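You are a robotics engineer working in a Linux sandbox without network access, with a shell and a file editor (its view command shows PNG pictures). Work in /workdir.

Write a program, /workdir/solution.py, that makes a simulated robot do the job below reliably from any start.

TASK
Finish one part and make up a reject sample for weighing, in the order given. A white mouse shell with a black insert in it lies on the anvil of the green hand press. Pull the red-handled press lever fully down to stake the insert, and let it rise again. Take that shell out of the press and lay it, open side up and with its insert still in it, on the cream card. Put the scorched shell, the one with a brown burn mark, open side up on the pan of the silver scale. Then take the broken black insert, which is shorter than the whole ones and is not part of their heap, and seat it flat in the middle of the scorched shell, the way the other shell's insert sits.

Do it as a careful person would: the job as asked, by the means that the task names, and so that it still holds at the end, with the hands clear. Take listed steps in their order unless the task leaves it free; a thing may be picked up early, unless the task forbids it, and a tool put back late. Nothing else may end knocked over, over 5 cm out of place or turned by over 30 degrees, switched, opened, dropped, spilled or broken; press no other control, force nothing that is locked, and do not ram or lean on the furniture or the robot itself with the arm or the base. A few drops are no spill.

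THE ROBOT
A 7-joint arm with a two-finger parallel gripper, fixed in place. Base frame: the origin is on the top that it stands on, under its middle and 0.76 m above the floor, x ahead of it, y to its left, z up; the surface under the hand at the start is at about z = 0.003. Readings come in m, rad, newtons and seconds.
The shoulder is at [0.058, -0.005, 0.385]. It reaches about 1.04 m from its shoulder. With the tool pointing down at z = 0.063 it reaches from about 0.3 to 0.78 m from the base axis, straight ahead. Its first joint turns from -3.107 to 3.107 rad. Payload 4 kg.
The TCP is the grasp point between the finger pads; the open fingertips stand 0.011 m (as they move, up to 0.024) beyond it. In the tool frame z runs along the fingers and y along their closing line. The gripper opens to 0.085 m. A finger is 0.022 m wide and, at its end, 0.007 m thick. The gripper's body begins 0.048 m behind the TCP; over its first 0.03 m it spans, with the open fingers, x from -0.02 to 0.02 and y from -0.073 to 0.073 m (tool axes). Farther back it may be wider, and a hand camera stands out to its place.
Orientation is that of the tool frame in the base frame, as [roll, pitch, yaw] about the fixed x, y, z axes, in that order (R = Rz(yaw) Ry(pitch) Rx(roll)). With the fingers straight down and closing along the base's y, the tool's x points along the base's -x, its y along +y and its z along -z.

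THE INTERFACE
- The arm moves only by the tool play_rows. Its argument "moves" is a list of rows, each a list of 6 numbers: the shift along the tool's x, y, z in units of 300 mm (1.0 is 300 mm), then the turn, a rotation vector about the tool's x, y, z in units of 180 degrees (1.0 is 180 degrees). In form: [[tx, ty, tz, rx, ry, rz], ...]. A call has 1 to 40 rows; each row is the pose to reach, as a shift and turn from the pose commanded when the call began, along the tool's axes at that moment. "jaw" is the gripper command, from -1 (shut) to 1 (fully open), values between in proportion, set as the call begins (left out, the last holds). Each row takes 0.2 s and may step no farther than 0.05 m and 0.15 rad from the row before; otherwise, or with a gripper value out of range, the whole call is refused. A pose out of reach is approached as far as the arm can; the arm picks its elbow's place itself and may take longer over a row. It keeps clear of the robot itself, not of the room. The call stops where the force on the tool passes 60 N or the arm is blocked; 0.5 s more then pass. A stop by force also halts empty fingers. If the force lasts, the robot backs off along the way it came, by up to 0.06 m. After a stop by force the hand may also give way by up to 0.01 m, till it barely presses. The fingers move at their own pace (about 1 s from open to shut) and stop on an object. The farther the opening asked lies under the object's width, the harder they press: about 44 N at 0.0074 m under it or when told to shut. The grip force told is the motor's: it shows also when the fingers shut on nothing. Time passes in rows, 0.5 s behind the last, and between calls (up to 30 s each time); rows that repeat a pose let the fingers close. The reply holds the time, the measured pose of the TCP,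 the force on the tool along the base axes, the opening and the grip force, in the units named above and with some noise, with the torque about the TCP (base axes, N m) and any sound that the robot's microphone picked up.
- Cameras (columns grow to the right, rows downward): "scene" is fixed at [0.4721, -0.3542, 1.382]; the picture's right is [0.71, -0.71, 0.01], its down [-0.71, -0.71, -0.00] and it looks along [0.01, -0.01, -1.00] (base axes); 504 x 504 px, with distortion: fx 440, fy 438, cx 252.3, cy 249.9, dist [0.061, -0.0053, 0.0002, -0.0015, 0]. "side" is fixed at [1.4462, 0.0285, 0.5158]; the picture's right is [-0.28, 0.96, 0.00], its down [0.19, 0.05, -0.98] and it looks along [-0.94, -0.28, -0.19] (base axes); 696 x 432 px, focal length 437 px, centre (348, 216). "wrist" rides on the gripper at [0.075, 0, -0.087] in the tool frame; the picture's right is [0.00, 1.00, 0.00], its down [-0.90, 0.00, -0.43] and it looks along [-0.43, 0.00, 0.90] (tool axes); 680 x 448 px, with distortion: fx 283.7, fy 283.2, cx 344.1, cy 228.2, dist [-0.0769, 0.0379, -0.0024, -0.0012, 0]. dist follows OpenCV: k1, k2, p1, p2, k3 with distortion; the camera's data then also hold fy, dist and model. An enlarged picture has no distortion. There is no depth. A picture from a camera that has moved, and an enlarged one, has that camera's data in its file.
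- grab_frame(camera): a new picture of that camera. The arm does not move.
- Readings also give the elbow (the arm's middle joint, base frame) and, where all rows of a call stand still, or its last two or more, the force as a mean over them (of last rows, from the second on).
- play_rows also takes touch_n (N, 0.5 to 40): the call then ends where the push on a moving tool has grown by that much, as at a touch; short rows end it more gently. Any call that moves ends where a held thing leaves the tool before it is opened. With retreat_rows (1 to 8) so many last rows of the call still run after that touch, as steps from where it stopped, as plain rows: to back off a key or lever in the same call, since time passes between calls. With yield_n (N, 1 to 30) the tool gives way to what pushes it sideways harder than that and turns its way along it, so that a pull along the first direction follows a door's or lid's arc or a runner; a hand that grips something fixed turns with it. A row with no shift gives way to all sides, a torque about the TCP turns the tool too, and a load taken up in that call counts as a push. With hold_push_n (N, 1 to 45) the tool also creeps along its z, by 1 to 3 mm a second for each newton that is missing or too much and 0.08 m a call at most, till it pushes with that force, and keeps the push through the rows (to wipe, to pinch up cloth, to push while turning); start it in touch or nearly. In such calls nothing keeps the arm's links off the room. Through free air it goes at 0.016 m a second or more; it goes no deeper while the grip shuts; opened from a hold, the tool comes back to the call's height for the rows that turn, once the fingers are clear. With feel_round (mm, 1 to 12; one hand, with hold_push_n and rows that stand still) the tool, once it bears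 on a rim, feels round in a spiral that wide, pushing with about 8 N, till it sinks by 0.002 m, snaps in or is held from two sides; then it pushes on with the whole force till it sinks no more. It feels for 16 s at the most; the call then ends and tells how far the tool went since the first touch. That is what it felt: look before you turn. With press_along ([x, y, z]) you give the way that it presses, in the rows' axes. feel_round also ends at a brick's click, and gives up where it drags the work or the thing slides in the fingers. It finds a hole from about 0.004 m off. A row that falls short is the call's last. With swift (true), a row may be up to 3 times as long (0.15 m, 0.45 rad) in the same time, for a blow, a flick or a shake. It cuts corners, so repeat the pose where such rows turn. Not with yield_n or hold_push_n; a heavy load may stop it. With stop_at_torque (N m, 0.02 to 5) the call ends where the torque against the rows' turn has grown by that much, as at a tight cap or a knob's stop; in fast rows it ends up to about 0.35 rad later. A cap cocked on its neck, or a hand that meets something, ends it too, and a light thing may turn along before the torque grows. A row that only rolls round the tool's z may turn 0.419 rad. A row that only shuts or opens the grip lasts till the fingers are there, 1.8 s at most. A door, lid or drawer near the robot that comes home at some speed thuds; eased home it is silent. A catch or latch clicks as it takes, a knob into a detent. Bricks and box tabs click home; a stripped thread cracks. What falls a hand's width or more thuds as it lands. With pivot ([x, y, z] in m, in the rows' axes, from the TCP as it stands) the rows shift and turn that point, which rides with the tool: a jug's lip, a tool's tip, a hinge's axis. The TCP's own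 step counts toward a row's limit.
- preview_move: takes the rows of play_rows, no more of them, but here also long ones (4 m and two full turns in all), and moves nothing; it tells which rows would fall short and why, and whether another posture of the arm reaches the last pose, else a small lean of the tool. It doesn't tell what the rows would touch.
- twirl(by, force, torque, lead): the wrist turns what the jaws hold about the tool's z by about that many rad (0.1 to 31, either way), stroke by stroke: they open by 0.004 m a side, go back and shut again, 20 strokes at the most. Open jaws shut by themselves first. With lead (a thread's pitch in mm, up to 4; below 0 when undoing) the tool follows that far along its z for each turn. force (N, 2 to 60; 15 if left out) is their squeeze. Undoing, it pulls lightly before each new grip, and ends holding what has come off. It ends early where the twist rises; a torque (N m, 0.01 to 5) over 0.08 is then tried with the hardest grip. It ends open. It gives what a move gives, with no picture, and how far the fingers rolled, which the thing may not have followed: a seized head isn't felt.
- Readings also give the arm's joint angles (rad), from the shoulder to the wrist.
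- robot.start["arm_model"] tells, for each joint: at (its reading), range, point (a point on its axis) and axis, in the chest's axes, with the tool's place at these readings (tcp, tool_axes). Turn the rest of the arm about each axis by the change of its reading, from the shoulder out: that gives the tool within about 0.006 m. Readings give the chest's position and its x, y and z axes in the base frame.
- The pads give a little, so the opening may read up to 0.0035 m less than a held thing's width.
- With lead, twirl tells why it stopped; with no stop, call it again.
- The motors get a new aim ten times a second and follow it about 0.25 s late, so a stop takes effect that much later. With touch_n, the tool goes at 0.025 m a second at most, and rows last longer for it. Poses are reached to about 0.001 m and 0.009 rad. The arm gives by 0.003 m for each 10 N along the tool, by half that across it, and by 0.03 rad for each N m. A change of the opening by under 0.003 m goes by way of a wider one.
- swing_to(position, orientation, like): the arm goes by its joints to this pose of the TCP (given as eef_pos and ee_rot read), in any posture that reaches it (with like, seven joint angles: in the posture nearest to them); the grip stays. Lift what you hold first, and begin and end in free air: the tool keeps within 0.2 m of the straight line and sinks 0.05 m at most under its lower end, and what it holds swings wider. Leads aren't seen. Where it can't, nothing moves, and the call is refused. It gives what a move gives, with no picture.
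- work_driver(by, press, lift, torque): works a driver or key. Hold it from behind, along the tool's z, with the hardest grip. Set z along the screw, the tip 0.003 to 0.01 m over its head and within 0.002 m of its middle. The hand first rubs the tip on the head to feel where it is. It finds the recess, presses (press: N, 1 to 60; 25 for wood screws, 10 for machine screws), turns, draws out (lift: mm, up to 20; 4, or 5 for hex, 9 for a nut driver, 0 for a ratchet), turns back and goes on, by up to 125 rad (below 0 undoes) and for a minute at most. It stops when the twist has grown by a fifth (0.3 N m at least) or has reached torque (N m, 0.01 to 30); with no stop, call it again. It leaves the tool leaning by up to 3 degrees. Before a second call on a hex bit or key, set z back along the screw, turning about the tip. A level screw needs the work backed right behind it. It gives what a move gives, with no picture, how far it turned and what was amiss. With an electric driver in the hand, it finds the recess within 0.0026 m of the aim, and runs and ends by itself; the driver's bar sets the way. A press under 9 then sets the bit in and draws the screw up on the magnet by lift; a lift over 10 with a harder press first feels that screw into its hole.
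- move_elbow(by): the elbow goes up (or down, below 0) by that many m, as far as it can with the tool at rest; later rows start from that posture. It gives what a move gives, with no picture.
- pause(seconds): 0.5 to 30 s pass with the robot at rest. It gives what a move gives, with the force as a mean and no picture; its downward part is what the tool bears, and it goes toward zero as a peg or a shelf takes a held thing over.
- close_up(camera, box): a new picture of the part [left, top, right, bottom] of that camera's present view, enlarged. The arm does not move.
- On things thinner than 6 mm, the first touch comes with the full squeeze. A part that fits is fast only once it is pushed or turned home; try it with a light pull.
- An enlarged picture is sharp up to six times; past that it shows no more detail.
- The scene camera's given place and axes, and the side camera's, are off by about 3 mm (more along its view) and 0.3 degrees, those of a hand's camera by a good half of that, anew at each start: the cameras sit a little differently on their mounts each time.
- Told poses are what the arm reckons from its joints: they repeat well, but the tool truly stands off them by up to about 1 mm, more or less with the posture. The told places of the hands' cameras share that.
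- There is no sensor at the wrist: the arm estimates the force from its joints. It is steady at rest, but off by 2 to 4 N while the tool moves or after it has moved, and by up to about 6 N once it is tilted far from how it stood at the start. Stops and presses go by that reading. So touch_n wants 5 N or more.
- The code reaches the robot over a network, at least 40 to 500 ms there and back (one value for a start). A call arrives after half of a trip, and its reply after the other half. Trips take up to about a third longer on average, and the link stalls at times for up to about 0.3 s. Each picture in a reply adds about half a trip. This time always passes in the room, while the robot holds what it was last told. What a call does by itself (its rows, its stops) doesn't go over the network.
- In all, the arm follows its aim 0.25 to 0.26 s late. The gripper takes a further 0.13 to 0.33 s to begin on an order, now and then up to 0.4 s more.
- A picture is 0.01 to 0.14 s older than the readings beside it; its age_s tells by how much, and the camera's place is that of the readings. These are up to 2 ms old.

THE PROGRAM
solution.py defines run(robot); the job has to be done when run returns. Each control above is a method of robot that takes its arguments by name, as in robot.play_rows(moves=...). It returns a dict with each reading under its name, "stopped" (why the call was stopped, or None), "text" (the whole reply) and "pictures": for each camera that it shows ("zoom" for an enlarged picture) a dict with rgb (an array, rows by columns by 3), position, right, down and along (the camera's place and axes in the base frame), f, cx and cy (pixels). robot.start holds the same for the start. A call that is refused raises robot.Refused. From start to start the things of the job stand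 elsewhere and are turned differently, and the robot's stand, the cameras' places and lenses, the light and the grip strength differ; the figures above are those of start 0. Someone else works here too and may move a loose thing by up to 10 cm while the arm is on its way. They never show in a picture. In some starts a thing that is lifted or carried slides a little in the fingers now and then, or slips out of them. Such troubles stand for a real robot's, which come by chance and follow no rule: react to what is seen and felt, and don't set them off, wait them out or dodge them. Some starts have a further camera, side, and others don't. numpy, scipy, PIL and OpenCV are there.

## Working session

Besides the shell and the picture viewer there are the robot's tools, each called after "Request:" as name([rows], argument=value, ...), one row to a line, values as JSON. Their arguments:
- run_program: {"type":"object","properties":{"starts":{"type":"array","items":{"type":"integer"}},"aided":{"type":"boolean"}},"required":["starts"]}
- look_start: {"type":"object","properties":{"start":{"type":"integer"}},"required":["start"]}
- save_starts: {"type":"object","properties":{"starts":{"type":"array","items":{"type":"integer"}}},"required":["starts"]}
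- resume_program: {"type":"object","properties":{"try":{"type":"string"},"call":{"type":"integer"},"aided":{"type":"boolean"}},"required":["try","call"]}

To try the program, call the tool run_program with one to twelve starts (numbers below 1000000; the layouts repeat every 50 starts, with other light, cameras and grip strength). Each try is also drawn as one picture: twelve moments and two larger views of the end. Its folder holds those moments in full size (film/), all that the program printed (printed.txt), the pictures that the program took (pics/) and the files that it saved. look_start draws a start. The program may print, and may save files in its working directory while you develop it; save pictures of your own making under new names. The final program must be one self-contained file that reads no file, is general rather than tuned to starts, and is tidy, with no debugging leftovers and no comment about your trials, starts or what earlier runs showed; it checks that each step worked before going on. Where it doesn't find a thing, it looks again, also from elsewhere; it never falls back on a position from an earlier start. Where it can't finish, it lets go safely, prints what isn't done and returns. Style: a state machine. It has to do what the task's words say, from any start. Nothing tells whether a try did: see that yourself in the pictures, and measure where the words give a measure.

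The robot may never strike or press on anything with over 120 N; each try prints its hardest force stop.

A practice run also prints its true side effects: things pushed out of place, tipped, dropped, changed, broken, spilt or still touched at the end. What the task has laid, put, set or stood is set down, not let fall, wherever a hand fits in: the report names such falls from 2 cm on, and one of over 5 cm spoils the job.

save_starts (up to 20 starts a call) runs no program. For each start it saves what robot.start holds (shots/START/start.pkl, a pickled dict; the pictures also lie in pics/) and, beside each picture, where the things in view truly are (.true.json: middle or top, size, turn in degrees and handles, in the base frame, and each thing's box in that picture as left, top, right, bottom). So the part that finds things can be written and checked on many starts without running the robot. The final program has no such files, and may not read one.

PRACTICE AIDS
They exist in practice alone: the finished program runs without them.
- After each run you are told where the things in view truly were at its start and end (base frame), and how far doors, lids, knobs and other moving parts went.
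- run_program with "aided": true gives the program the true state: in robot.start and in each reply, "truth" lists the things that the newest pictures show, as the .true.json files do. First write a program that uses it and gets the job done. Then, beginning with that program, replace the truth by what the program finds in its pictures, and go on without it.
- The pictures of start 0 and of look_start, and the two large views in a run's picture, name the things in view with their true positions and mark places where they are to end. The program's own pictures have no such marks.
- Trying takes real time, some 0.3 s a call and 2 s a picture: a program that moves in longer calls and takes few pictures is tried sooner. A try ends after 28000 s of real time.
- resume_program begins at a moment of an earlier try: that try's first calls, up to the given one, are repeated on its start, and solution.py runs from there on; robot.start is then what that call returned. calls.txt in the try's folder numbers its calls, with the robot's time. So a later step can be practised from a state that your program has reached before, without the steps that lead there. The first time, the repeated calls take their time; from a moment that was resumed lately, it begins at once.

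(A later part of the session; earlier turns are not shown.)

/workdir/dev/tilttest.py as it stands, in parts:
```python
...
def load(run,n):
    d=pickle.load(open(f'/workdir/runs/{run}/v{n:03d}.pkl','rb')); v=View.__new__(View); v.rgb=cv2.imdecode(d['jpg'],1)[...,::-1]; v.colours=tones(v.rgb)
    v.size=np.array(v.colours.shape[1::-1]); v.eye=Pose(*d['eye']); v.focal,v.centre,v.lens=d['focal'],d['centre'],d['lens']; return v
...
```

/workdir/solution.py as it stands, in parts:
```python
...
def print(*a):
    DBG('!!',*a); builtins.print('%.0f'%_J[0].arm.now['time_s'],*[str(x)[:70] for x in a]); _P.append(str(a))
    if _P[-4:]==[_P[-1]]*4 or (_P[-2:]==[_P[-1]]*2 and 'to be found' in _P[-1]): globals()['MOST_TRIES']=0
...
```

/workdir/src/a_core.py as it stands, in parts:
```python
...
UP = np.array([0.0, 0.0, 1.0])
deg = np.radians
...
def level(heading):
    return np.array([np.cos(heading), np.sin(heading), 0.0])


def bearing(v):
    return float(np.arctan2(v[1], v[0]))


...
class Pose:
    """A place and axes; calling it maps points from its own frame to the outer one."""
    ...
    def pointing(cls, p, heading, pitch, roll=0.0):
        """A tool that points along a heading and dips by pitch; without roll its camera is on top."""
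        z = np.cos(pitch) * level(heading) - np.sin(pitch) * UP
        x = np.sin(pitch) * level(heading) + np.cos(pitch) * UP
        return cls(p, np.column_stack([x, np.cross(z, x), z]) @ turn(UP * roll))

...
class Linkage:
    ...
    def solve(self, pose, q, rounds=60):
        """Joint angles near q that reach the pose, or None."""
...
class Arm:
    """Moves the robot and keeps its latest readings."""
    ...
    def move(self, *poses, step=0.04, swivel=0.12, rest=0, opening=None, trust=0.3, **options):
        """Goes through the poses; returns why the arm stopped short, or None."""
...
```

```bash
cd /workdir; cat src/b_vision.py
```

```text
# ---------------------------------------------------------------- pictures

LIGHTNESS, WARMTH, GREENNESS = range(3)


def tones(rgb):
    """Lightness, warmth and greenness, as logarithms, so that the light's strength and tint only add to them."""
    return np.log(np.float32(rgb) + 12) @ np.float32([[1 / 3, 1, -0.5], [1 / 3, 0, 1], [1 / 3, -1, -0.5]])


class View:
    """A picture and the camera that took it."""

    def __init__(self, picture):
        self.colours = tones(picture['rgb'])
        self.size = np.array(self.colours.shape[1::-1])
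        self.eye = Pose(picture['position'], np.column_stack([picture[k] for k in ('right', 'down', 'along')]))
        self.focal = np.array([picture['f'], picture.get('fy', picture['f'])])
        self.centre = np.array([picture['cx'], picture['cy']]) - 0.5
        self.lens = np.zeros(5) if picture.get('dist') is None else np.array(picture['dist'])

    def pixels(self, points):
        seen = (np.asarray(points) - self.eye.p) @ self.eye.R
        x, y = np.moveaxis(np.clip(seen[..., :2] / np.maximum(seen[..., 2:], 1e-4), -1.6, 1.6), -1, 0)
        k1, k2, p1, p2, k3 = self.lens
        r = x * x + y * y
        bulge = 1 + r * (k1 + r * (k2 + r * k3))
        bent = [x * bulge + 2 * p1 * x * y + p2 * (r + 2 * x * x), y * bulge + 2 * p2 * x * y + p1 * (r + 2 * y * y)]
        return np.stack(bent, -1) * self.focal + self.centre

    def shows(self, points):
        pixels = self.pixels(points)
        return np.all((pixels >= 0) & (pixels <= self.size - 1), axis=-1)

    def point_at(self, pixel, height):
        """Where the pixel's ray meets that height."""
        slopes = cv2.undistortPoints(((pixel - self.centre) / self.focal).reshape(1, 1, 2), np.eye(3), self.lens)
        ray = self.eye.R @ np.append(slopes, 1)
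        return self.eye.p + ray * (height - self.eye.p[2]) / ray[2]

    def grain(self, point):
        """The size of a pixel at that point."""
        return max(0.02, (point - self.eye.p) @ self.eye.R[:, 2]) / self.focal[0]

    def blurred(self, length, point):
        return cv2.GaussianBlur(self.colours, (0, 0), float(np.clip(length / self.grain(point), 0.4, 30)))

    def read(self, points, image=None):
        """The colours at an array of points."""
        pixels = self.pixels(points).astype(np.float32)
        found = cv2.remap(self.colours if image is None else image, pixels.reshape(-1, pixels.shape[-2], 2), None,
                          cv2.INTER_LINEAR, borderMode=cv2.BORDER_REPLICATE)
        return found.reshape(*pixels.shape[:-1], -1)

    def plan(self, frame, reach, cell):
        """A square of the frame's x-y plane as a map, and the points of its cells."""
        points = frame(lattice(reach, cell))
        return self.read(points, self.blurred(0.4 * cell, frame.p)), points


def lattice(reach, cell):
    count = int(np.ceil(reach / cell))
    x, y = np.meshgrid(*[np.arange(-count, count + 1) * cell] * 2)
    return np.stack([x, y, 0 * x], -1)


# ---------------------------------------------------------------- what the things look like (corners in mm)

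def box(x0, y0, x1, y1, z=0.0, rounding=0.0):
    arcs = [(x1 - rounding, y1 - rounding), (x0 + rounding, y1 - rounding), (x0 + rounding, y0 + rounding),
            (x1 - rounding, y0 + rounding)]
    turns = np.linspace(0, np.pi / 2, 5) if rounding else [0.0]
    return np.array([[x, y, z] + rounding * level(k * np.pi / 2 + a) for k, (x, y) in enumerate(arcs) for a in turns])


def disc(x, y, radius, z=0.0):
    return np.array([[x, y, z] + radius * level(a) for a in np.arange(12) * np.pi / 6])


def rod(a, b):
    a, b = np.append(a, 3.2), np.append(b, 3.2)
    side = np.cross(UP, unit(b - a)) * 0.9
    return np.array([a - side, b - side, b + side, a + side]), 2


def sheet(corners, z):
    return np.array([[x, y, z] for x, y in corners])


def both_sides(corners):
    """A ring of corners from those on its left half."""
    return np.vstack([corners, np.array(corners)[::-1] * [1, -1, 1]])


def mirrored(parts):
    return [(corners * [-1, 1, 1], depth) for corners, depth in parts]


class Look:
    """How a thing stands out from its ground: the ground's colour, the weight of each tone, and the tones' step inward."""

    def __init__(self, ground, weights=(1, 1, 1), inward=None):
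        self.ground, self.weights = ground, np.float32(weights)
        self.inward = None if inward is None else np.float32(inward)


class Shape:
    """A thing's patches of colour, to spot it by, and its outlines, to measure it by."""

    def __init__(self, patches, outlines, look, cell, margin, extent=None, depths=None, ignored=()):
        self.patches = [(corners / 1000, colour) for corners, colour in patches]
        self.look, self.cell, self.margin = look, cell / 1000, margin / 1000
        self.extent = np.vstack(outlines if extent is None else extent) / 1000
        self.ignored = [corners / 1000 for corners in ignored]
        self.radius = np.linalg.norm(self.extent[:, :2], axis=1).max()
        edges, rings = [], [np.float32(corners[:, :2]) for corners in outlines]
        for corners, ring, depth in zip(outlines, rings, depths or itertools.repeat(0)):
            outward = np.sign(cv2.contourArea(ring, oriented=True))
            for a, b in zip(corners, np.roll(corners, -1, axis=0)):
                normal = outward * unit(np.cross(b - a, UP))
                for point in np.linspace(a, b, 2 * int(np.ceil(np.linalg.norm(b - a) / cell)) + 1)[1::2]:
                    beside = tuple((point + 0.4 * normal)[:2].tolist())
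                    if all(cv2.pointPolygonTest(other, beside, False) < 0 for other in rings):
                        edges.append([point / 1000, normal, UP * depth / 1000])
        self.points, self.normals, self.depths = np.swapaxes(edges, 0, 1)
        self.height = (self.points - self.depths / 2)[:, 2].mean()

    def silhouette(self, eye):
        """The edge points as seen from a place in the shape's frame: the near walls end at their foot."""
        near = ((eye - self.points) * self.normals).sum(axis=1) > 0
        return self.points - self.depths * near[:, None]

    def gap(self, pose, points):
        """How far the points lie outside the outline, if that is convex, seen from above; below zero inside."""
        inner = pose.inverse()(points)[..., None, :]
        return ((inner - self.points) * self.normals).sum(axis=-1).max(axis=-1)

    def outward(self, pose, point):
        """The way from the point that leads straight away from the outline."""
        return pose.R @ self.normals[((pose.inverse()(point) - self.points) * self.normals).sum(axis=-1).argmax()]

    def stamp(self, yaw):
        """The thing drawn from above at that turn, and the part of the drawing that counts."""
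        count, fine = int(np.ceil((self.radius + self.margin) / self.cell)), 4

        def cells(corners):
            return np.int32(np.round((corners @ turn(UP * yaw)[:2].T / self.cell + count + 0.5) * fine - 0.5))

        side = 2 * count + 1
        drawing = np.full((side * fine, side * fine, 3), self.look.ground, np.float32)
        for corners, colour in self.patches:
            cv2.fillPoly(drawing, [cells(corners)], colour)
        mask, hull = np.zeros(drawing.shape[:2], np.float32), cv2.convexHull(cells(self.extent))
        cv2.polylines(cv2.fillPoly(mask, [hull], 1), [hull], True, 1, int(2 * fine * self.margin / self.cell))
        for corners in self.ignored:
            cv2.fillPoly(mask, [cells(corners)], 0)
        drawing, mask = (cv2.resize(a, (side, side), interpolation=cv2.INTER_AREA) for a in (tones(drawing), mask))
        return cv2.GaussianBlur(drawing, (0, 0), 0.5) * self.look.weights, mask / mask.sum()


GREEN, DARK, PALE, BLACK = (45, 105, 80), (35, 42, 48), (200, 203, 208), (22, 22, 24)
BRIGHTER = Look(DARK, inward=(1, 0, 0))

RIM = both_sides([(63, 13, 22), (43, 34, 26), (6.5, 39.5, 28), (-37, 35, 26), (-63, 13, 23)])
BURN = [(sheet([(4, -39), (43, -34), (63, -13), (63, 13), (43, 34), (14, 38), (10, 0)], 0), (165, 120, 65)),
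        (sheet([(35, -35), (43, -34), (63, -13), (63, 13), (44, 33), (44, 20), (33, 5), (32, -20)], 0), (55, 38, 32))]
FLOOR_AND_SLOTS = [box(-36, -22, 33, 20), box(33, -4, 57, 4), box(47, -18, 56, -10), box(47, 10, 56, 18)]
SCORCHED = {ground: Shape([(RIM, (180, 182, 186))] + BURN, [RIM], Look(ground), cell=3, margin=8, ignored=FLOOR_AND_SLOTS)
            for ground in (GREEN, PALE, DARK)}
SHELL = SCORCHED[GREEN]
# The burn's warm colour alone: it shows also where the black fingers hide a part of the shell.
BURN_MARK = Shape([(RIM, PALE)] + BURN, [RIM], Look(PALE, weights=(0, 1, 0)), cell=3, margin=8, ignored=FLOOR_AND_SLOTS)
# The shell without its surroundings, for when it lies across two grounds.
GROUNDLESS = Shape([(RIM, (180, 182, 186))] + BURN, [RIM], Look(PALE, weights=(0.5, 1, 1)), cell=3, margin=1, ignored=FLOOR_AND_SLOTS)
POCKET = Shape([], [both_sides([(35, 8, 0), (18, 18, 0), (-18, 18, 0), (-35, 8, 0)])], Look(PALE), cell=6, margin=0)
FLOOR, LEDGE, RIM_TOP = 0.002, 0.005, 0.026
PINS = np.array([[0.007, 0.0109, 0.007], [-0.007, 0.0109, 0.007]])

# The insert's frame is the shell's when it is seated, raised to the shell's floor.
# Each part is an outline on its top, and its thickness.
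SPINE = [(sheet([(-12, 13.8), (12, 13.8), (13.3, 11.7), (6.5, 9.1), (-6.5, 9.1), (-13.3, 11.7)], 4), 4)]
INNER_KEY = [(sheet([(1, -6.2), (10.4, -5.9), (12.4, -13.1), (1, -13.9)], 2.6), 1.6), rod((1.7, 10), (2.3, -7)),
             rod((5.7, 10), (8.7, -7))]
OUTER_KEY = [(sheet([(-27.3, -6.1), (-18.8, -12.8), (-14.1, -6.2), (-22, -0.9)], 2.6), 1.6), rod((-8.6, 10.5), (-15.6, -5.8)),
             rod((-12.4, 11.3), (-23.1, -2.2)), (disc(-17.4, 5.2, 1.7, 3.2), 2)]
COMMON_PARTS = SPINE + INNER_KEY + mirrored(INNER_KEY) + OUTER_KEY
WHOLE_PARTS = COMMON_PARTS + mirrored(OUTER_KEY)
BROKEN_PARTS = COMMON_PARTS + [rod((12.3, 11.5), (13.9, 7.2))]
# Its gloss mirrors the lamps, and its walls mirror the table: on green only its colourless top is plain.
INSERT_LOOKS = [Look(GREEN, weights=(0.1, 0.5, 1.5), inward=(-0.1, 0.5, -1.5)),
                Look(PALE, weights=(1, 0.3, 0.3), inward=(-1, 0, 0)),
                Look(DARK, weights=(0.5, 1.5, 0.5), inward=(-0.5, 1.5, 0))]


def insert_shapes(parts):
    outlines, extent = [corners for corners, _ in parts], [corners for corners, _ in WHOLE_PARTS]
    return {look.ground: Shape([(corners, BLACK) for corners in outlines], outlines, look, cell=1.3, margin=4, extent=extent,
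                               depths=[depth * (look.ground != GREEN) for _, depth in parts]) for look in INSERT_LOOKS}


WHOLE, BROKEN, OVERTURNED = map(insert_shapes, (WHOLE_PARTS, BROKEN_PARTS, mirrored(BROKEN_PARTS)))

CARD_FACE = box(-63.5, -38, 63.5, 38)
CARD = Shape([(CARD_FACE, (235, 235, 225))], [CARD_FACE], BRIGHTER, cell=4, margin=10)
CARD_TOP = 0.004

SCALE_FACE = box(-84, -127, 84, 92, rounding=18)
SCALE = Shape([(SCALE_FACE, PALE), (box(-30, -116, 30, -92), (130, 160, 140)), (disc(56, -103, 9), (55, 55, 55))],
              [SCALE_FACE], BRIGHTER, cell=5, margin=10)
PAN_TOP, SCALE_BACK = 0.021, 0.092

# The pale strips on the sides of the wide open fingers; their frame is given in the tool's.
STRIPS_AT = Pose([0.011, 0, 0], np.array([[0, 0, 1], [0, -1, 0], [1, 0, 0]]))
STRIP_FACES = [box(-25.5, 44.4, 9, 49.7), box(-25.5, -49.7, 9, -44.4)]
STRIPS = Shape([(face, PALE) for face in STRIP_FACES], STRIP_FACES, BRIGHTER, cell=1.3, margin=2)

# The press's frame lies on the table under the lever's pivot, x along the pivot and y toward the column.
PIVOT = np.array([0.0, 0.0, 0.275])
LEVER_LENGTH, LEVER_LEAN = 0.205, deg(16.3)
HANDLE_AT = PIVOT + LEVER_LENGTH * np.array([0, -np.sin(LEVER_LEAN), np.cos(LEVER_LEAN)])
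HANDLE_FACE = box(-28.2, -11, 37.8, 11, rounding=8)
HANDLE = Shape([(HANDLE_FACE, (180, 40, 38))], [HANDLE_FACE], Look(PALE, (0.2, 1, 1), (0, 0.5, -0.5)), cell=2, margin=8)
PRESS_GREEN = (90, 140, 85)
PRESS_MARKS = [(disc(-80, 102.5, 14, 400), PALE), (box(-114, -23, -63, -12, 360, 5), PALE),
               (disc(-80, 102.5, 24, 400), PRESS_GREEN), (box(-92, 22, -62, 55, 320, 10), PRESS_GREEN),
               (np.linspace((0, -12, 316), (0, -43, 422), 8), BLACK)]
ON_ANVIL = Pose.flat([-0.077, -0.035, 0.115], deg(-18.3))


# ---------------------------------------------------------------- finding and measuring

SLIDING, SHIFTING, FREE = np.array([1, 1, 0, 0, 0, 1]), np.array([1, 1, 1, 0, 0, 0]), np.ones(6)
ALL_ROUND = np.arange(48) * np.pi / 24


def spot(view, shape, near, reach, turns=ALL_ROUND, count=1):
    """The poses in the plane of near, and within reach of it, at which the picture looks most like the shape.

    Returns them as (likeness, pose), the best first.
    """
    lift = near.R[:, 2] * shape.height
    plan, points = view.plan(near.shifted(lift), reach + shape.radius + shape.margin, shape.cell)
    plan = (plan - plan.mean(axis=(0, 1))) * shape.look.weights
    layers, power, likeness = cv2.split(plan), (plan ** 2).sum(axis=2), []
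    for yaw in turns:
        drawing, mask = shape.stamp(yaw)
        drawing -= np.tensordot(mask, drawing)
        sums = [cv2.matchTemplate(layer, mask, cv2.TM_CCORR) for layer in layers]
        scatter = cv2.matchTemplate(power, mask, cv2.TM_CCORR) - sum(s * s for s in sums)
        shared = cv2.matchTemplate(plan, drawing * mask[..., None], cv2.TM_CCORR)
        likeness.append(shared / np.sqrt((np.maximum(scatter, 0) + 0.01) * np.tensordot(mask, drawing ** 2).sum()))
    likeness, edge = np.array(likeness), len(mask) // 2
    points = points[edge:-edge, edge:-edge]
    best = np.where(view.shows(points), likeness.max(axis=0), 0)
    peaks = sorted(map(tuple, np.argwhere(best == ndimage.maximum_filter(best, edge))), key=lambda cell: -best[cell])
    return [(float(best[i, j]), Pose(points[i, j] - lift, near.R @ turn(UP * turns[likeness[:, i, j].argmax()])))
            for i, j in peaks[:count]]


def contrast(view, image, look, points, normals, width):
    """How plainly an edge shows at each of the points, from -1 to 1."""
    step = view.read(points - normals * width, image) - view.read(points + normals * width, image)
    step = np.sqrt(step ** 2 @ np.float32([1, 0.3, 0.3])) if look.inward is None else step @ look.inward
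    return step / (np.abs(step) + 0.2) * view.shows(points)


def fit(views, shape, pose, slack, freedom=SLIDING):
    """Moves the shape from a pose that is off by about slack till its edges lie on those in the views.

    Returns the pose and the share of the edges that show there.
    """
    chance = np.random.default_rng(0)
    finest = max(shape.cell / 5, *(view.grain(pose.p) for view in views))
    for width in np.geomspace(max(slack, finest), finest, 5):
        images = [view.blurred(0.7 * width, pose.p) for view in views]
        for stride in (1.0, 0.8, 0.6, 0.4, 0.25, 0.15):
            steps = chance.normal(size=(60, 6)) * freedom * width * stride
            steps[0] = 0
            steps[:, 3:] *= 1.5 / shape.radius
            shown = []
            for view, image in zip(views, images):
                arms = shape.silhouette(pose.inverse()(view.eye.p))
                points = pose(arms + steps[:, None, :3] + np.cross(steps[:, None, 3:], arms))
                shown.append(contrast(view, image, shape.look, points, shape.normals @ pose.R.T, width))
            shown = np.hstack(shown)
            best = shown.mean(axis=1).argmax()
            pose = pose @ Pose(steps[best, :3], turn(steps[best, 3:]))
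    return pose, float((shown[best] > 0.2).mean())


def find_press(view):
    """The press's pose, from its red handle and the parts round it, or None."""
    colours = view.blurred(0, view.eye.p)
    blobs, count = ndimage.label((colours[..., GREENNESS] < -0.36) & (colours[..., WARMTH] > 0.75))
    marks = np.vstack([corners for corners, _ in PRESS_MARKS]) / 1000
    wanted = tones([colour for corners, colour in PRESS_MARKS for _ in corners])
    wanted -= wanted.mean(axis=0)
    best, likeliest = None, 0.6
    for blob in range(1, count + 1):
        cells = np.argwhere(blobs == blob)[:, ::-1]
        handle = view.point_at(cells.mean(axis=0), HANDLE_AT[2])
        if not (view.shows(handle) and 2e-4 < len(cells) * view.grain(handle) ** 2 < 2.5e-3):
            continue
        poses = [Pose.flat(handle, yaw) @ Pose.flat(-HANDLE_AT, 0) for yaw in deg(np.arange(0, 360, 0.5))]
        seen = view.read(np.array([pose(marks) for pose in poses]), view.blurred(0.002, handle))
        seen -= seen.mean(axis=1, keepdims=True)
        likeness = (seen * wanted).sum(axis=(1, 2)) / np.sqrt(((seen ** 2).sum(axis=(1, 2)) + 0.5) * (wanted ** 2).sum())
        if likeness.max() > likeliest:
            best, likeliest = poses[likeness.argmax()], likeness.max()
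    return best


def find_pins(view, shell):
    """The shell's pose by its two pins, each a bright dot in a darker ring when seen from above; or None."""
    radius = np.linalg.norm(lattice(0.0008, 0.0001), axis=2)
    dot, ring = radius < 0.0004, (radius > 0.00055) & (radius < 0.00081)
    found = []
    for pin in PINS:
        plan, points = view.plan(shell @ Pose.flat(pin, 0), 0.004, 0.0001)
        answer = cv2.filter2D(plan[..., LIGHTNESS], -1, dot / dot.sum() - ring / ring.sum())
        if answer.max() < 0.03:
            return None
        found.append(points.reshape(-1, 3)[answer.argmax()])
    if abs(apart(*found) - apart(*PINS)) > 0.0005:
        return None
    return Pose.flat(np.mean(found, axis=0), bearing(found[0] - found[1])) @ Pose.flat(-PINS.mean(axis=0), 0)


def burn_shows(view, shell):
    """Whether the place of that shell's burn is warmer in colour than the palest things in the view."""
    lightness, warmth, _ = np.moveaxis(view.colours, -1, 0)
    white = np.median(warmth[lightness >= np.percentile(lightness, 90)])
    burn = shell(lattice(0.028, 0.007) * [0.45, 1, 0] + [0.028, 0, 0.008])
    return np.mean(view.read(burn, view.blurred(0.002, shell.p))[..., WARMTH] > white + 0.25) > 0.2


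def black_patch(view, near, allowed, ground):
    """The points of the largest black patch among the allowed ones, if it is nearly as large as an insert; or None."""
    cell = 0.0005
    plan, points = view.plan(near, 0.07, cell)
    region = allowed(points)
    plan = plan - np.median(plan[region & (plan[..., LIGHTNESS] > np.median(plan[region][:, LIGHTNESS]))], axis=0)
    lightness, warmth, greenness = np.moveaxis(plan, -1, 0)
    if ground == GREEN:
        black = region & (lightness + greenness < -0.55)
    else:
        black = region & (lightness < -0.6) & (np.abs(warmth) < 0.15) & (greenness < 0.2)
    patches, count = ndimage.label(ndimage.binary_opening(ndimage.binary_closing(ndimage.binary_opening(black), iterations=5), iterations=4))
    patch = max((patches == k for k in range(1, count + 1)), key=np.sum, default=black)
    DBG('patch', patch.sum() * cell ** 2 * 1e6)
    return points[patch] if patch.sum() * cell ** 2 > 2e-4 else None
```

```bash
cd /workdir; ls runs/038_start11 | grep -v pkl; grep -n -i "swing" runs/038_start11/calls.txt | cut -c1-420 | sed -n 10,26p
```

```text
calls.txt
film
film.png
log.txt
pics
printed.txt
solution.py
51:51 111.0 s swing_to
54:54 114.2 s swing_to
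59:59 122.9 s swing_to
66:66 134.1 s swing_to
71:71 141.4 s swing_to
82:82 162.9 s swing_to
87:87 170.6 s swing_to
92:92 177.6 s swing_to
93:93 180.3 s swing_to
139:139 277.0 s swing_to
140:140 280.3 s swing_to
145:145 288.3 s swing_to
150:150 297.6 s swing_to
151:151 306.0 s swing_to
167:167 348.5 s swing_to
168:168 351.3 s swing_to
214:214 440.8 s swing_to
```

```bash
cd /workdir; grep -c "swing refused" runs/03[4-8]*/log.txt | grep -v ":0"; for s in 20 22; do echo START $s; cat runs/038_start$s/log.txt | grep -v TRUE | grep -v "spot view" | grep -v " fit " | cut -c1-200 | awk '$1>=170' | grep -v "move " | head -90; done
```

```text
runs/038_start11/log.txt:72
START 20
 172 == check_shell
 175      swing <502.6 -317.9 225.4 y-32.3 t25.5> [-0.35, 0.55, 0.42, 1.94, -0.84, 0.35, 0.85]
 177    sightings view21 scale [0.5281, -0.334, 0.021] 0.13 -> [(0.82 <528.1 -334.0 21.0 y-45.0 t0.0> SCALE)]
 179    sightings view22 scale [0.5281, -0.334, 0.021] 0.012 -> [(0.81 <528.1 -334.0 21.0 y-45.0 t0.0> SCALE)]
 184      swing <504.6 -317.8 123.5 y-32.2 t25.5> [-0.28, 0.81, 0.53, 1.99, -1.74, 0.38, 1.67]
 185    sightings view23 scorched shell [0.5301, -0.3338, 0.0] 0.13 -> [(0.81 <530.1 -330.8 21.0 y-45.0 t0.0> SCORCHEDp)]
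 188    sightings view24 scorched shell [0.5301, -0.3308, 0.021] 0.012 -> [(0.81 <530.1 -330.8 21.0 y-45.0 t0.0> SCORCHEDp)]
 188 == check_insert
 196      swing <519.8 -323.7 94.0 y-43.3 t0.0> [-0.66, 0.96, -0.08, 1.41, 0.09, 0.78, -0.21]
 198    still_there scorched shell <530.7 -334.0 21.0 y-43.3 t0.0> -> False
 198 == check_shell
 202      swing <502.6 -317.9 225.4 y-32.3 t25.5> [-0.37, 0.55, 0.39, 1.93, -0.81, 0.34, 0.83]
 204    sightings view26 scale [0.5281, -0.334, 0.021] 0.13 -> [(0.77 <528.1 -334.0 21.0 y-45.0 t0.0> SCALE)]
 206    sightings view27 scale [0.5281, -0.334, 0.021] 0.012 -> [(0.76 <528.1 -334.0 21.0 y-45.0 t0.0> SCALE)]
 210      swing <504.5 -314.9 144.5 y-32.0 t25.5> [-0.27, 0.75, 0.53, 2.0, -1.6, 0.38, 1.55]
 212    sightings view28 scorched shell [0.5301, -0.3308, 0.021] 0.13 -> []
 214      swing <504.5 -314.9 150.2 y-32.0 t25.5> [-0.27, 0.74, 0.54, 1.99, -1.56, 0.38, 1.51]
 227      swing <362.2 -361.3 142.3 y-9.7 t60.5> [-1.43, 1.02, 0.04, 2.25, 1.23, -1.13, 0.12]
 229 == weigh_shell
 237      swing <417.5 -432.1 177.3 y130.5 t19.7> [-1.04, 0.86, 0.04, 1.35, 2.71, -1.03, 0.45]
 240    still_there scorched shell <486.0 -380.4 19.2 y-43.5 t0.5> -> True
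 254 == check_shell
 263      swing <502.6 -317.9 225.4 y-32.3 t25.5> [-0.25, 0.57, 0.56, 1.94, 2.16, -0.41, -2.17]
 264    sightings view32 scale [0.5281, -0.334, 0.021] 0.13 -> [(0.81 <528.1 -334.0 21.0 y-45.0 t0.0> SCALE)]
 266    sightings view33 scale [0.5281, -0.334, 0.021] 0.012 -> [(0.81 <528.1 -334.0 21.0 y-45.0 t0.0> SCALE)]
 271      swing <503.2 -318.5 123.5 y-32.3 t25.5> [-0.18, 0.86, 0.69, 1.99, 1.43, -0.5, -1.54]
 272    sightings view34 scorched shell [0.5287, -0.3347, 0.0] 0.13 -> [(0.81 <528.7 -331.7 21.0 y-45.0 t0.0> SCORCHEDp)]
 275    sightings view35 scorched shell [0.5287, -0.3317, 0.021] 0.012 -> [(0.82 <528.7 -331.7 21.0 y-45.0 t0.0> SCORCHEDp)]
 275 == check_insert
 282      swing <520.2 -321.8 94.0 y-44.5 t0.0> [-0.66, 0.95, -0.09, 1.42, 0.1, 0.77, -0.24]
 283    still_there scorched shell <530.9 -332.4 21.0 y-44.5 t0.0> -> True
 289 patch 11.75
 293    find_pins view39 <530.9 -332.4 21.0 y-44.5 t0.0> -> <531.2 -332.6 21.0 y-45.0 t0.0>
 293 == find_insert
 297    sightings view41 broken insert [0.67, -0.1923, 0.021] 0.15 -> [(0.79 <599.8 -152.0 0.0 y-60.0 t0.0> BROKENg) (0.67 <599.8 -153.3 3.0 y-60.0 t0.0> BROKENd) (0.65 <595.9 -142.9 0.0 y-75.0 t0.0> 
 307      swing <570.5 -144.6 87.1 y-14.2 t25.5> [0.0, 0.87, 0.42, 2.05, 1.0, -0.35, -1.09]
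 310    sightings view43 broken insert [0.5998, -0.152, 0.0] 0.13 -> [(0.74 <594.6 -148.1 0.0 y-60.0 t0.0> BROKENg) (0.67 <594.6 -148.1 3.0 y-60.0 t0.0> BROKENd) (0.62 <590.7 -137.7 0.0 y-75.0 t0.0> O
 315    sightings view44 broken insert [0.5946, -0.1481, 0.0] 0.012 -> [(0.78 <594.6 -148.1 0.0 y-60.0 t0.0> BROKENg) (0.72 <594.6 -148.1 3.0 y-60.0 t0.0> BROKENd) (0.66 <590.7 -137.7 0.0 y-75.0 t0.0>
 315 == seat_insert
 324      swing <554.1 -84.5 73.0 y-56.9 t0.0> [-0.09, 0.9, 0.12, 1.67, -0.17, 0.58, -0.68]
 332 depth -0.2417
 335 vertical <-0.6 0.6 24.2 y0.1 t0.5>
 342    still_there scorched shell <531.2 -332.6 21.0 y-45.0 t0.0> -> True
 349 in hand <-2.2 -0.7 24.2 y-7.0 t0.4> 0.7156 3.69
 349 == lay_aside
 364 == check_insert
 366      swing <520.6 -322.0 94.0 y-45.0 t0.0> [-0.65, 0.95, -0.07, 1.42, 0.09, 0.77, -0.24]
 367    still_there scorched shell <531.2 -332.6 21.0 y-45.0 t0.0> -> True
 372 patch 11
 376    find_pins view52 <531.2 -332.6 21.0 y-45.0 t0.0> -> <531.0 -332.5 21.0 y-45.0 t0.0>
 376 == find_insert
 384      swing <617.3 -207.9 87.1 y-18.6 t25.5> [-0.66, 0.96, -0.46, 1.8, 1.68, 0.3, -1.46]
 387    sightings view54 broken insert [0.6459, -0.2176, -0.0] 0.13 -> [(0.69 <647.2 -217.6 0.0 y-45.0 t0.0> BROKENg) (0.61 <647.2 -217.6 3.0 y-45.0 t0.0> BROKENd) (0.52 <545.8 -272.2 21.0 y-75.0 t0.0
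 392    sightings view55 broken insert [0.6472, -0.2176, 0.0] 0.012 -> [(0.74 <647.2 -217.6 0.0 y-45.0 t0.0> BROKENg) (0.66 <645.9 -217.6 3.0 y-45.0 t0.0> BROKENd) (0.56 <640.7 -208.5 3.0 y-67.5 t0.0>
 392 == seat_insert
 403      swing <593.7 -164.1 73.0 y-44.8 t0.0> [-0.35, 0.99, -0.08, 1.44, 0.1, 0.72, -0.56]
 410 depth -0.5417
 414 vertical <-0.3 -0.2 23.8 y0.1 t0.1>
 420    still_there scorched shell <531.0 -332.5 21.0 y-45.0 t0.0> -> True
 426 in hand <0.3 -0.3 23.5 y0.2 t0.1> 0.7324 0.3537
 431 probe [0.0, 0.0, 0.0] <0.2 0.3 2.7 y-0.1 t0.0> 0.0492
 438 == check_insert
 439      swing <520.4 -321.9 94.0 y-45.0 t0.0> [-0.66, 0.96, -0.08, 1.42, 0.1, 0.78, -0.25]
 440    still_there scorched shell <531.0 -332.5 21.0 y-45.0 t0.0> -> True
 446 inside 0.9718 True <-0.1 0.3 -0.3 y-0.2 t1.1>
 446 == review
 452      swing <436.7 -390.8 231.7 y-41.8 t25.5> [-0.6, 0.52, 0.33, 1.94, -0.73, 0.33, 0.77]
 454    card_shows view63 -> True
 456    still_there finished part <391.3 -487.1 4.0 y-46.0 t0.0> -> True
 458    still_there scorched shell <531.0 -332.5 21.0 y-45.0 t0.0> -> True
 458 == stand_clear
 463 !! Done.
 463 mount [74.568, 0.2713, -87.5762]
START 22
 172    still_there scorched shell <595.7 -127.9 0.0 y63.8 t0.0> -> True
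 188 == check_shell
 198      swing <471.2 -286.1 225.4 y-31.3 t25.5> [-0.28, 0.48, 0.48, 2.09, 2.08, -0.31, -2.05]
 200    sightings view21 scale [0.4969, -0.3018, 0.021] 0.13 -> [(0.76 <496.9 -301.8 21.0 y-45.0 t0.0> SCALE)]
 202    sightings view22 scale [0.4969, -0.3018, 0.021] 0.012 -> [(0.75 <496.9 -301.8 21.0 y-45.0 t0.0> SCALE)]
 207      swing <468.2 -285.2 123.5 y-31.3 t25.5> [-0.39, 0.73, 0.35, 2.15, 0.99, -0.3, -0.97]
 209    sightings view23 scorched shell [0.494, -0.3009, 0.0] 0.13 -> [(0.88 <494.0 -303.9 21.0 y135.0 t0.0> SCORCHEDp)]
 211    sightings view24 scorched shell [0.494, -0.3039, 0.021] 0.012 -> [(0.87 <494.0 -303.9 21.0 y135.0 t0.0> SCORCHEDp)]
 211 == check_insert
 216      swing <484.4 -291.3 94.0 y-45.7 t0.0> [-0.65, 0.88, -0.08, 1.61, 0.11, 0.65, -0.29]
 218    still_there scorched shell <494.9 -302.0 21.0 y134.3 t0.0> -> True
 223 patch 113.5
 227    find_pins view28 <494.9 -302.0 21.0 y134.3 t0.0> -> <492.8 -302.0 21.0 y135.9 t0.0>
 227 == find_insert
 231    sightings view30 broken insert [0.6361, -0.1587, 0.021] 0.15 -> [(0.77 <530.8 -41.7 0.0 y15.0 t0.0> BROKENg) (0.67 <530.8 -41.7 3.0 y15.0 t0.0> BROKENd) (0.63 <520.4 -43.0 0.0 y0.0 t0.0> OVERT
 241      swing <500.7 -39.4 87.1 y-4.5 t25.5> [-0.19, 0.8, -0.12, 2.32, -0.15, -0.43, 0.2]
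 244    sightings view32 broken insert [0.5308, -0.0417, 0.0] 0.13 -> [(0.75 <528.2 -32.6 0.0 y22.5 t0.0> BROKENg) (0.63 <528.2 -32.6 3.0 y22.5 t0.0> BROKENd) (0.61 <517.8 -35.2 0.0 y0.0 t0.0> OVERTUR
 250    sightings view33 broken insert [0.5282, -0.0326, 0.0] 0.012 -> [(0.78 <528.2 -32.6 0.0 y22.5 t0.0> BROKENg) (0.67 <528.2 -32.6 3.0 y22.5 t0.0> BROKENd) (0.63 <517.8 -35.2 0.0 y0.0 t0.0> OVERTU
 250 == seat_insert
 264      swing <599.1 -8.7 73.0 y-161.1 t0.0> [0.26, 1.0, 0.48, 1.52, -0.59, 0.77, -2.34]
 271 depth 0.6583
 275 vertical <0.2 -0.1 25.2 y-179.7 t0.1>
 284    still_there scorched shell <492.8 -302.0 21.0 y135.9 t0.0> -> True
 290 in hand <-0.8 0.1 25.3 y-178.7 t0.1> 0.7176 1.375
 290 == lay_aside
 293 !! lay_aside: it slipped out of the fingers
 293 == stand_clear
 299 == check_insert
 300      swing <482.0 -291.6 94.0 y-44.1 t0.0> [-0.66, 0.88, -0.09, 1.61, 0.11, 0.65, -0.25]
 302    still_there scorched shell <492.8 -302.0 21.0 y135.9 t0.0> -> True
 307 patch 561
 307 == tip_out
 314      swing <550.1 -123.8 210.2 y-12.7 t25.5> [-0.71, 0.6, -0.63, 2.05, 1.24, 0.36, -1.12]
 328      swing <368.5 -286.9 167.3 y-86.1 t30.0> [-1.64, 0.76, -0.77, 2.21, 0.24, 0.11, -0.65]
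 331    still_there scorched shell <492.8 -302.0 21.0 y135.9 t0.0> -> True
 361 == check_shell
 365      swing <471.2 -286.1 225.4 y-31.3 t25.5> [-1.15, 0.58, -0.72, 2.04, 1.13, 0.38, -0.96]
 367    sightings view43 scale [0.4969, -0.3018, 0.021] 0.13 -> [(0.76 <496.9 -301.8 21.0 y-45.0 t0.0> SCALE)]
 369    sightings view44 scale [0.4969, -0.3018, 0.021] 0.012 -> [(0.76 <496.9 -301.8 21.0 y-45.0 t0.0> SCALE)]
 373      swing <469.3 -284.4 123.5 y-31.2 t25.5> [-1.04, 0.82, -0.59, 2.12, 2.02, 0.39, -1.8]
 375    sightings view45 scorched shell [0.4951, -0.3, 0.0] 0.13 -> [(0.88 <498.1 -297.0 21.0 y142.5 t0.0> SCORCHEDp)]
 378    sightings view46 scorched shell [0.4981, -0.297, 0.021] 0.012 -> [(0.86 <498.1 -297.0 21.0 y142.5 t0.0> SCORCHEDp)]
 378 == check_insert
 386      swing <486.2 -285.6 94.0 y-42.3 t0.0> [-0.65, 0.88, -0.09, 1.61, 0.1, 0.65, -0.23]
 388    still_there scorched shell <497.3 -295.7 21.0 y137.7 t0.0> -> True
 393 patch 143.5
 397    find_pins view50 <497.3 -295.7 21.0 y137.7 t0.0> -> <495.9 -296.1 21.0 y138.5 t0.0>
 397 == find_insert
 402      swing <535.7 -96.8 87.1 y-10.2 t25.5> [-0.12, 0.8, 0.13, 2.18, 0.34, -0.31, -0.33]
 406    sightings view52 broken insert [0.5654, -0.1022, 0.0] 0.13 -> [(0.72 <553.7 -120.4 0.0 y7.5 t0.0> OVERTURNEDg) (0.63 <552.4 -119.1 3.0 y7.5 t0.0> OVERTURNEDd) (0.59 <562.8 -116.5 0.0 y30.0 t0.
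 411    sightings view53 broken insert [0.5537, -0.1204, 0.0] 0.012 -> [(0.75 <552.4 -120.4 0.0 y7.5 t0.0> OVERTURNEDg) (0.66 <552.4 -119.1 3.0 y7.5 t0.0> OVERTURNEDd) (0.62 <562.8 -116.5 0.0 y30.0 t0
 411 == turn_over
 425      swing <558.0 -119.3 84.6 y9.2 t38.0> [-0.18, 1.37, -0.16, 0.67, 0.32, 1.76, 0.2]
 432 depth 1.086
 452 == check_insert
 460      swing <484.6 -286.1 94.0 y-41.5 t0.0> [-0.65, 0.88, -0.09, 1.62, 0.11, 0.65, -0.22]
 462    still_there scorched shell <495.9 -296.1 21.0 y138.5 t0.0> -> True
 467 patch 132.5
 471    find_pins view59 <495.9 -296.1 21.0 y138.5 t0.0> -> <495.8 -295.9 21.0 y138.9 t0.0>
 471 == find_insert
 477      swing <514.6 -138.3 87.1 y-15.0 t25.5> [-0.22, 0.8, 0.12, 2.22, 0.3, -0.33, -0.28]
 480    sightings view61 broken insert [0.5437, -0.1462, 0.0] 0.13 -> [(0.78 <559.3 -104.6 0.0 y-105.0 t0.0> OVERTURNEDg) (0.73 <559.3 -104.6 3.0 y-105.0 t0.0> OVERTURNEDd) (0.54 <558.0 -115.0 3.0 y-9
 485      swing <529.6 -99.0 87.1 y-10.6 t25.5> [-0.14, 0.8, 0.11, 2.2, 0.28, -0.32, -0.27]
 489    sightings view63 broken insert [0.5593, -0.1046, 0.0] 0.13 -> [(0.73 <560.6 -104.6 0.0 y-105.0 t0.0> OVERTURNEDg) (0.65 <559.3 -104.6 3.0 y-105.0 t0.0> OVERTURNEDd) (0.57 <558.0 -115.0 0.0 y-9
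 494    sightings view64 broken insert [0.5606, -0.1046, 0.0] 0.012 -> [(0.79 <560.6 -104.6 0.0 y-105.0 t0.0> OVERTURNEDg) (0.68 <559.3 -104.6 3.0 y-105.0 t0.0> OVERTURNEDd) (0.59 <558.0 -115.0 0.0 y-
 494 == turn_over
 505      swing <558.7 -109.4 84.6 y-106.3 t38.0> [-0.92, 1.16, -0.59, 1.52, -0.14, 0.77, -1.15]
 512 depth 0.5858
 530 == check_insert
 538      swing <484.5 -286.1 94.0 y-41.1 t0.0> [-0.65, 0.88, -0.09, 1.62, 0.11, 0.64, -0.21]
 539    still_there scorched shell <495.8 -295.9 21.0 y138.9 t0.0> -> True
 545 patch 125.2
 548    find_pins view70 <495.8 -295.9 21.0 y138.9 t0.0> -> <495.8 -295.7 21.0 y138.9 t0.0>
 548 == find_insert
 554      swing <523.9 -123.5 87.1 y-13.3 t25.5> [-0.18, 0.8, 0.13, 2.2, 0.33, -0.32, -0.32]
 557    sightings view72 broken insert [0.5532, -0.1304, 0.0] 0.13 -> [(0.74 <559.7 -113.5 0.0 y-105.0 t0.0> BROKENg) (0.69 <558.4 -113.5 3.0 y-112.5 t0.0> BROKENd) (0.62 <563.6 -104.4 0.0 y-127.5 t0.
 562    sightings view73 broken insert [0.5597, -0.1135, 0.0] 0.012 -> [(0.77 <559.7 -113.5 0.0 y-112.5 t0.0> BROKENg) (0.73 <559.7 -113.5 3.0 y-105.0 t0.0> BROKENd) (0.64 <564.9 -104.4 0.0 y-127.5 t0
 562 == seat_insert
 574      swing <536.1 -184.3 73.0 y71.7 t0.0> [-0.46, 0.92, -0.15, 1.62, 0.2, 0.61, 1.46]
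 581 depth 1.458
 585 vertical <-0.0 0.8 25.4 y-180.0 t0.2>
 593    still_there scorched shell <495.8 -295.7 21.0 y138.9 t0.0> -> True
 600 in hand <-1.0 0.1 25.8 y-178.7 t0.3> 0.6954 1.433
 607 probe [0.0, 0.0, 0.0] <-0.1 -0.3 4.7 y-0.4 t0.3> 0.0535
 617 probe [0.9, 0.0, 0.0] <0.3 0.6 1.9 y0.1 t0.3> 0.0507
 623 == check_insert
 626      swing <484.5 -285.8 94.0 y-41.1 t0.0> [-0.64, 0.88, -0.08, 1.62, 0.09, 0.65, -0.19]
 627    still_there scorched shell <495.8 -295.7 21.0 y138.9 t0.0> -> True
 633 inside 0.9736 True <0.0 0.3 1.0 y0.7 t4.9>
 633 == review
```

```bash
cd /workdir; cat dev/build.sh; cat src/a_core.py > solution.py; cat >> solution.py <<'EOF'

import pickle
def run(robot):
    now=robot.pause(seconds=0.5)
    robot.start=pickle.load(open('/workdir/shots/11/start.pkl','rb'))
    arm=Arm(robot); arm.now=now; arm.aim=arm.pose
    print(arm.pose.p, arm.q, arm.linkage.low, arm.linkage.high)
    for heading,z in ((85.5,0.56),(120,0.56),(120,0.62),(34,0.56)):
        pose=Pose.pointing(level(deg(heading)) * 0.38 + UP * z, deg(heading), deg(80))
        q=arm.linkage.solve(pose,arm.q)
        for like in (q.tolist(),None):
            try:
                k={} if like is None else dict(like=like)
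                r=robot.swing_to(position=pose.p.tolist(),orientation=Rotation.from_matrix(pose.R).as_euler('xyz').tolist(),**k)
                print('ok',heading,z,like is None,r['joint angles']); return
            except robot.Refused as e:
                print('refused',heading,z,np.round(q,2),str(e)[:400])
EOF
ls shots | tr '\n' ' '
```

```text
cd /workdir; cat src/a_core.py src/b_vision.py src/c_job.py dev/hooks.py > solution.py
echo "RESUME='$1'; DROPS=[$2]" >> solution.py
python3 -m pyflakes solution.py 2>/dev/null | head; python3 -c "import ast;ast.parse(open('/workdir/solution.py').read())"
0 1 10 11 12 13 14 15 16 17 18 19 2 20 21 22 23 24 25 26 27 28 29 3 30 31 32 33 34 35 36 37 38 39 4 5 6 7 8 9 
```

Request:
resume_program(try="038_start11", call=151, aided=true)

```text
start 11: the program ran to its end; ended at 315 s after 5 calls; force stops 0; side effects: none; picture: runs/039_start11/film.png
truly, at the start (base frame, m): press lever middle [0.697, 0.677, 0.364], turned to -0.0 degrees (shut 0.0, open 110.0); mouse shell middle [0.666, 0.607, 0.129], turned 41.0 degrees; batch card middle [0.511, 0.423, 0.003], turned 56.0 degrees; scorched mouse shell middle [0.222, 0.682, 0.014], turned -81.0 degrees; bench scale pan top [0.369, 0.564, 0.021], turned 45.0 degrees; broken button insert middle [0.148, 0.552, 0.002], turned 6.0 degrees; mouse shell seat top [0.222, 0.682, 0.002], turned -81.0 degrees
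truly, at the end (base frame, m): press lever middle [0.697, 0.677, 0.364], turned to -0.0 degrees (shut 0.0, open 110.0); mouse shell middle [0.511, 0.424, 0.018], turned 56.0 degrees; batch card middle [0.511, 0.423, 0.003], turned 56.0 degrees; scorched mouse shell middle [0.371, 0.564, 0.035], turned -134.0 degrees; bench scale pan top [0.369, 0.564, 0.021], turned 45.0 degrees; broken button insert middle [0.148, 0.552, 0.002], turned 6.0 degrees; mouse shell seat top [0.371, 0.564, 0.023], turned -134.0 degrees
truly, parts that move: press lever turns from 0 (shut) to 110 (open) degrees: -0 at the start, -0 to 105 on the way, -0 at the end; press ram slides from 0 (shut) to 31 (open) mm: 0 at the start, 0 to 29.2 on the way, 0 at the end; bench scale tare button slides from 0 (shut) to 2 (open) mm: -0 at the start, -0 to -0 on the way, -0 at the end
[-0.2508  0.2852  0.5602] [ 2.576  0.138  0.204  1.23  -0.014  1.597 -0.087] [-3.05433 -2.19911 -3.05433  0.03491 -3.05433 -2.04204 -3.05433] [3.05433 2.19911 3.05433 2.53073 3.05433 2.04204 3.05433]
refused 85.5 0.56 [ 2.26  0.03  0.62  1.35  0.01  1.59 -0.14] it found no way there; nothing moved
refused 85.5 0.56 [ 2.26  0.03  0.62  1.35  0.01  1.59 -0.14] it found no way there; nothing moved
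refused 120 0.56 [ 2.47  0.12  0.29  1.26 -0.02  1.6  -0.1 ] it found no way there; nothing moved
ok 120 0.56 True [-0.017, -0.34, -1.71, 1.22, -0.403, 1.688, 0.278]
```

```bash
cd /workdir; cat src/a_core.py > solution.py; cat >> solution.py <<'EOF'

import pickle
def run(robot):
    now=robot.pause(seconds=0.5)
    robot.start=pickle.load(open('/workdir/shots/11/start.pkl','rb'))
    arm=Arm(robot); arm.now=now; arm.aim=arm.pose
    def sw(heading,z,r=0.38):
        pose=Pose.pointing(level(deg(heading)) * r + UP * z, deg(heading), deg(80))
        q=arm.q.copy(); q[0]+=deg(heading)-bearing(arm.pose.p)
        q=arm.linkage.solve(pose,q)
        try:
            arm.now=robot.swing_to(position=pose.p.tolist(),orientation=Rotation.from_matrix(pose.R).as_euler('xyz').tolist(),like=q.tolist()); arm.aim=arm.pose
            print('ok',heading,z,r,np.round(q,2),arm.now['joint angles']); return True
        except robot.Refused as e:
            print('refused',heading,z,r,np.round(q,2))
    def rows(heading,z):
        print('rows',heading,z,arm.move(Pose.pointing(level(deg(heading)) * 0.38 + UP * z, deg(heading), deg(80))),np.round(arm.q,2))
    for a in ((131.3,0.56),(131.3,0.57),(125,0.56),(110,0.56),(100,0.56),(85,0.56),(70,0.56),(85,0.56),(100,0.56),(115,0.56),(100,0.56),(60,0.56),(30,0.56),(-30,0.56),(-70,0.56),(-100,0.56),(-60,0.56)):
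        if not sw(*a): rows(*a)
EOF
```

```text
(no output)
```

Request:
resume_program(try="038_start11", call=151, aided=true)

```text
start 11: the program ran to its end; ended at 347 s after 29 calls; force stops 0; side effects: none; picture: runs/040_start11/film.png
truly, at the start (base frame, m): press lever middle [0.697, 0.677, 0.364], turned to -0.0 degrees (shut 0.0, open 110.0); mouse shell middle [0.666, 0.607, 0.129], turned 41.0 degrees; batch card middle [0.511, 0.423, 0.003], turned 56.0 degrees; scorched mouse shell middle [0.222, 0.682, 0.014], turned -81.0 degrees; bench scale pan top [0.369, 0.564, 0.021], turned 45.0 degrees; broken button insert middle [0.148, 0.552, 0.002], turned 6.0 degrees; mouse shell seat top [0.222, 0.682, 0.002], turned -81.0 degrees
truly, at the end (base frame, m): press lever middle [0.697, 0.677, 0.364], turned to -0.0 degrees (shut 0.0, open 110.0); mouse shell middle [0.511, 0.424, 0.018], turned 56.0 degrees; batch card middle [0.511, 0.423, 0.003], turned 56.0 degrees; scorched mouse shell middle [0.371, 0.564, 0.035], turned -134.0 degrees; bench scale pan top [0.369, 0.564, 0.021], turned 45.0 degrees; broken button insert middle [0.148, 0.552, 0.002], turned 6.0 degrees; mouse shell seat top [0.371, 0.564, 0.023], turned -134.0 degrees
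truly, parts that move: press lever turns from 0 (shut) to 110 (open) degrees: -0 at the start, -0 to -0 on the way, -0 at the end
ok 131.3 0.56 0.38 [ 2.56  0.14  0.19  1.23 -0.01  1.6  -0.09] [2.566, 0.145, 0.192, 1.223, -0.012, 1.606, -0.086]
ok 131.3 0.57 0.38 [ 2.56  0.15  0.19  1.19 -0.01  1.63 -0.09] [2.56, 0.15, 0.19, 1.185, -0.012, 1.639, -0.086]
refused 125 0.56 0.38 [ 2.46  0.13  0.18  1.24 -0.01  1.6  -0.1 ]
rows 125 0.56 None [ 2.88  0.14  0.7   1.25 -0.1   1.61 -0.02]
refused 110 0.56 0.38 [ 2.66  0.1   0.69  1.29 -0.05  1.6  -0.07]
rows 110 0.56 fell short [ 2.88  0.14  0.7   1.25 -0.09  1.6  -0.02]
refused 100 0.56 0.38 [ 2.51  0.08  0.68  1.32 -0.03  1.59 -0.1 ]
rows 100 0.56 fell short [ 2.88  0.14  0.7   1.25 -0.09  1.6  -0.02]
refused 85 0.56 0.38 [ 2.29  0.03  0.66  1.35  0.01  1.59 -0.14]
rows 85 0.56 fell short [ 2.88  0.14  0.7   1.25 -0.09  1.6  -0.02]
refused 70 0.56 0.38 [ 2.06 -0.01  0.65  1.39  0.04  1.59 -0.18]
rows 70 0.56 fell short [ 2.88  0.14  0.7   1.25 -0.09  1.6  -0.02]
refused 85 0.56 0.38 [ 2.29  0.03  0.66  1.35  0.01  1.59 -0.14]
rows 85 0.56 fell short [ 2.88  0.14  0.7   1.25 -0.09  1.6  -0.02]
refused 100 0.56 0.38 [ 2.51  0.08  0.68  1.32 -0.03  1.59 -0.1 ]
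rows 100 0.56 fell short [ 2.88  0.14  0.7   1.25 -0.09  1.6  -0.02]
refused 115 0.56 0.38 [ 2.73  0.12  0.69  1.28 -0.07  1.6  -0.05]
rows 115 0.56 fell short [ 2.88  0.14  0.7   1.25 -0.09  1.6  -0.02]
refused 100 0.56 0.38 [ 2.51  0.08  0.68  1.32 -0.03  1.59 -0.1 ]
rows 100 0.56 fell short [ 2.88  0.14  0.7   1.25 -0.09  1.6  -0.02]
refused 60 0.56 0.38 [ 1.9  -0.04  0.64  1.42  0.06  1.59 -0.2 ]
rows 60 0.56 fell short [ 2.88  0.14  0.7   1.25 -0.09  1.6  -0.02]
refused 30 0.56 0.38 [ 1.38 -0.12  0.64  1.47  0.11  1.6  -0.2 ]
rows 30 0.56 fell short [ 2.88  0.14  0.7   1.25 -0.09  1.6  -0.02]
ok -30 0.56 0.38 [ 0.21 -0.13  0.71  1.47  0.09  1.59 -0.01] [0.204, -0.131, 0.71, 1.471, 0.086, 1.595, -0.003]
ok -70 0.56 0.38 [-0.54 -0.03  0.86  1.4  -0.01  1.59  0.17] [-0.487, -0.023, 0.913, 1.396, -0.016, 1.592, 0.18]
ok -100 0.56 0.38 [-1.06  0.09  0.99  1.32 -0.13  1.6   0.28] [-1.014, 0.093, 1.04, 1.326, -0.131, 1.599, 0.29]
ok -60 0.56 0.38 [-0.16 -0.08  0.97  1.42  0.05  1.59  0.1 ] [-0.195, -0.077, 0.942, 1.426, 0.051, 1.587, 0.098]
```

```bash
cd /workdir; ls shots/11 shots/11/pics runs/040_start11/film | head -40; python3 - <<'EOF'
import pickle
for n in (11,0,3,20,27):
    s=pickle.load(open('shots/%d/start.pkl'%n,'rb'))
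    print(n,{k:v['position'] for k,v in s['pictures'].items()}, s['eef_pos'])
EOF
```

```text
runs/040_start11/film:
00_298s.png
01_298s.png
02_314s.png
03_314s.png
04_314s.png
05_314s.png
06_338s.png
07_338s.png
08_338s.png
09_338s.png
10_347s.png
11_347s.png

shots/11:
pics
start.pkl

shots/11/pics:
000_scene.json
000_scene.png
000_scene.true.json
000_side.json
000_side.png
000_side.true.json
000_wrist.json
000_wrist.png
000_wrist.true.json
11 {'scene': array([0.6982, 0.4714, 1.2976]), 'wrist': array([0.2511, 0.1891, 0.6954]), 'side': array([-0.9172,  0.4953,  0.8531])} [0.3252, 0.189, 0.608]
0 {'scene': array([ 0.4721, -0.3542,  1.382 ]), 'wrist': array([ 0.2037, -0.2528,  0.6559]), 'side': array([1.4462, 0.0285, 0.5158])} [0.2795, -0.2521, 0.5684]
3 {'scene': array([ 0.7896, -0.3011,  1.3092]), 'wrist': array([ 0.2549, -0.1799,  0.6557]), 'side': array([-0.3845, -0.6008,  0.669 ])} [0.331, -0.1791, 0.5681]
20 {'scene': array([ 0.4672, -0.5499,  1.3092]), 'wrist': array([ 0.2761, -0.1373,  0.6555]), 'side': array([0.3794, 0.5996, 0.5246])} [0.35, -0.1371, 0.5679]
27 {'scene': array([ 0.4699, -0.4303,  1.3383]), 'wrist': array([ 0.1714, -0.2829,  0.6559]), 'side': array([ 0.165 , -1.144 ,  0.7127])} [0.2472, -0.2839, 0.5683]
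```

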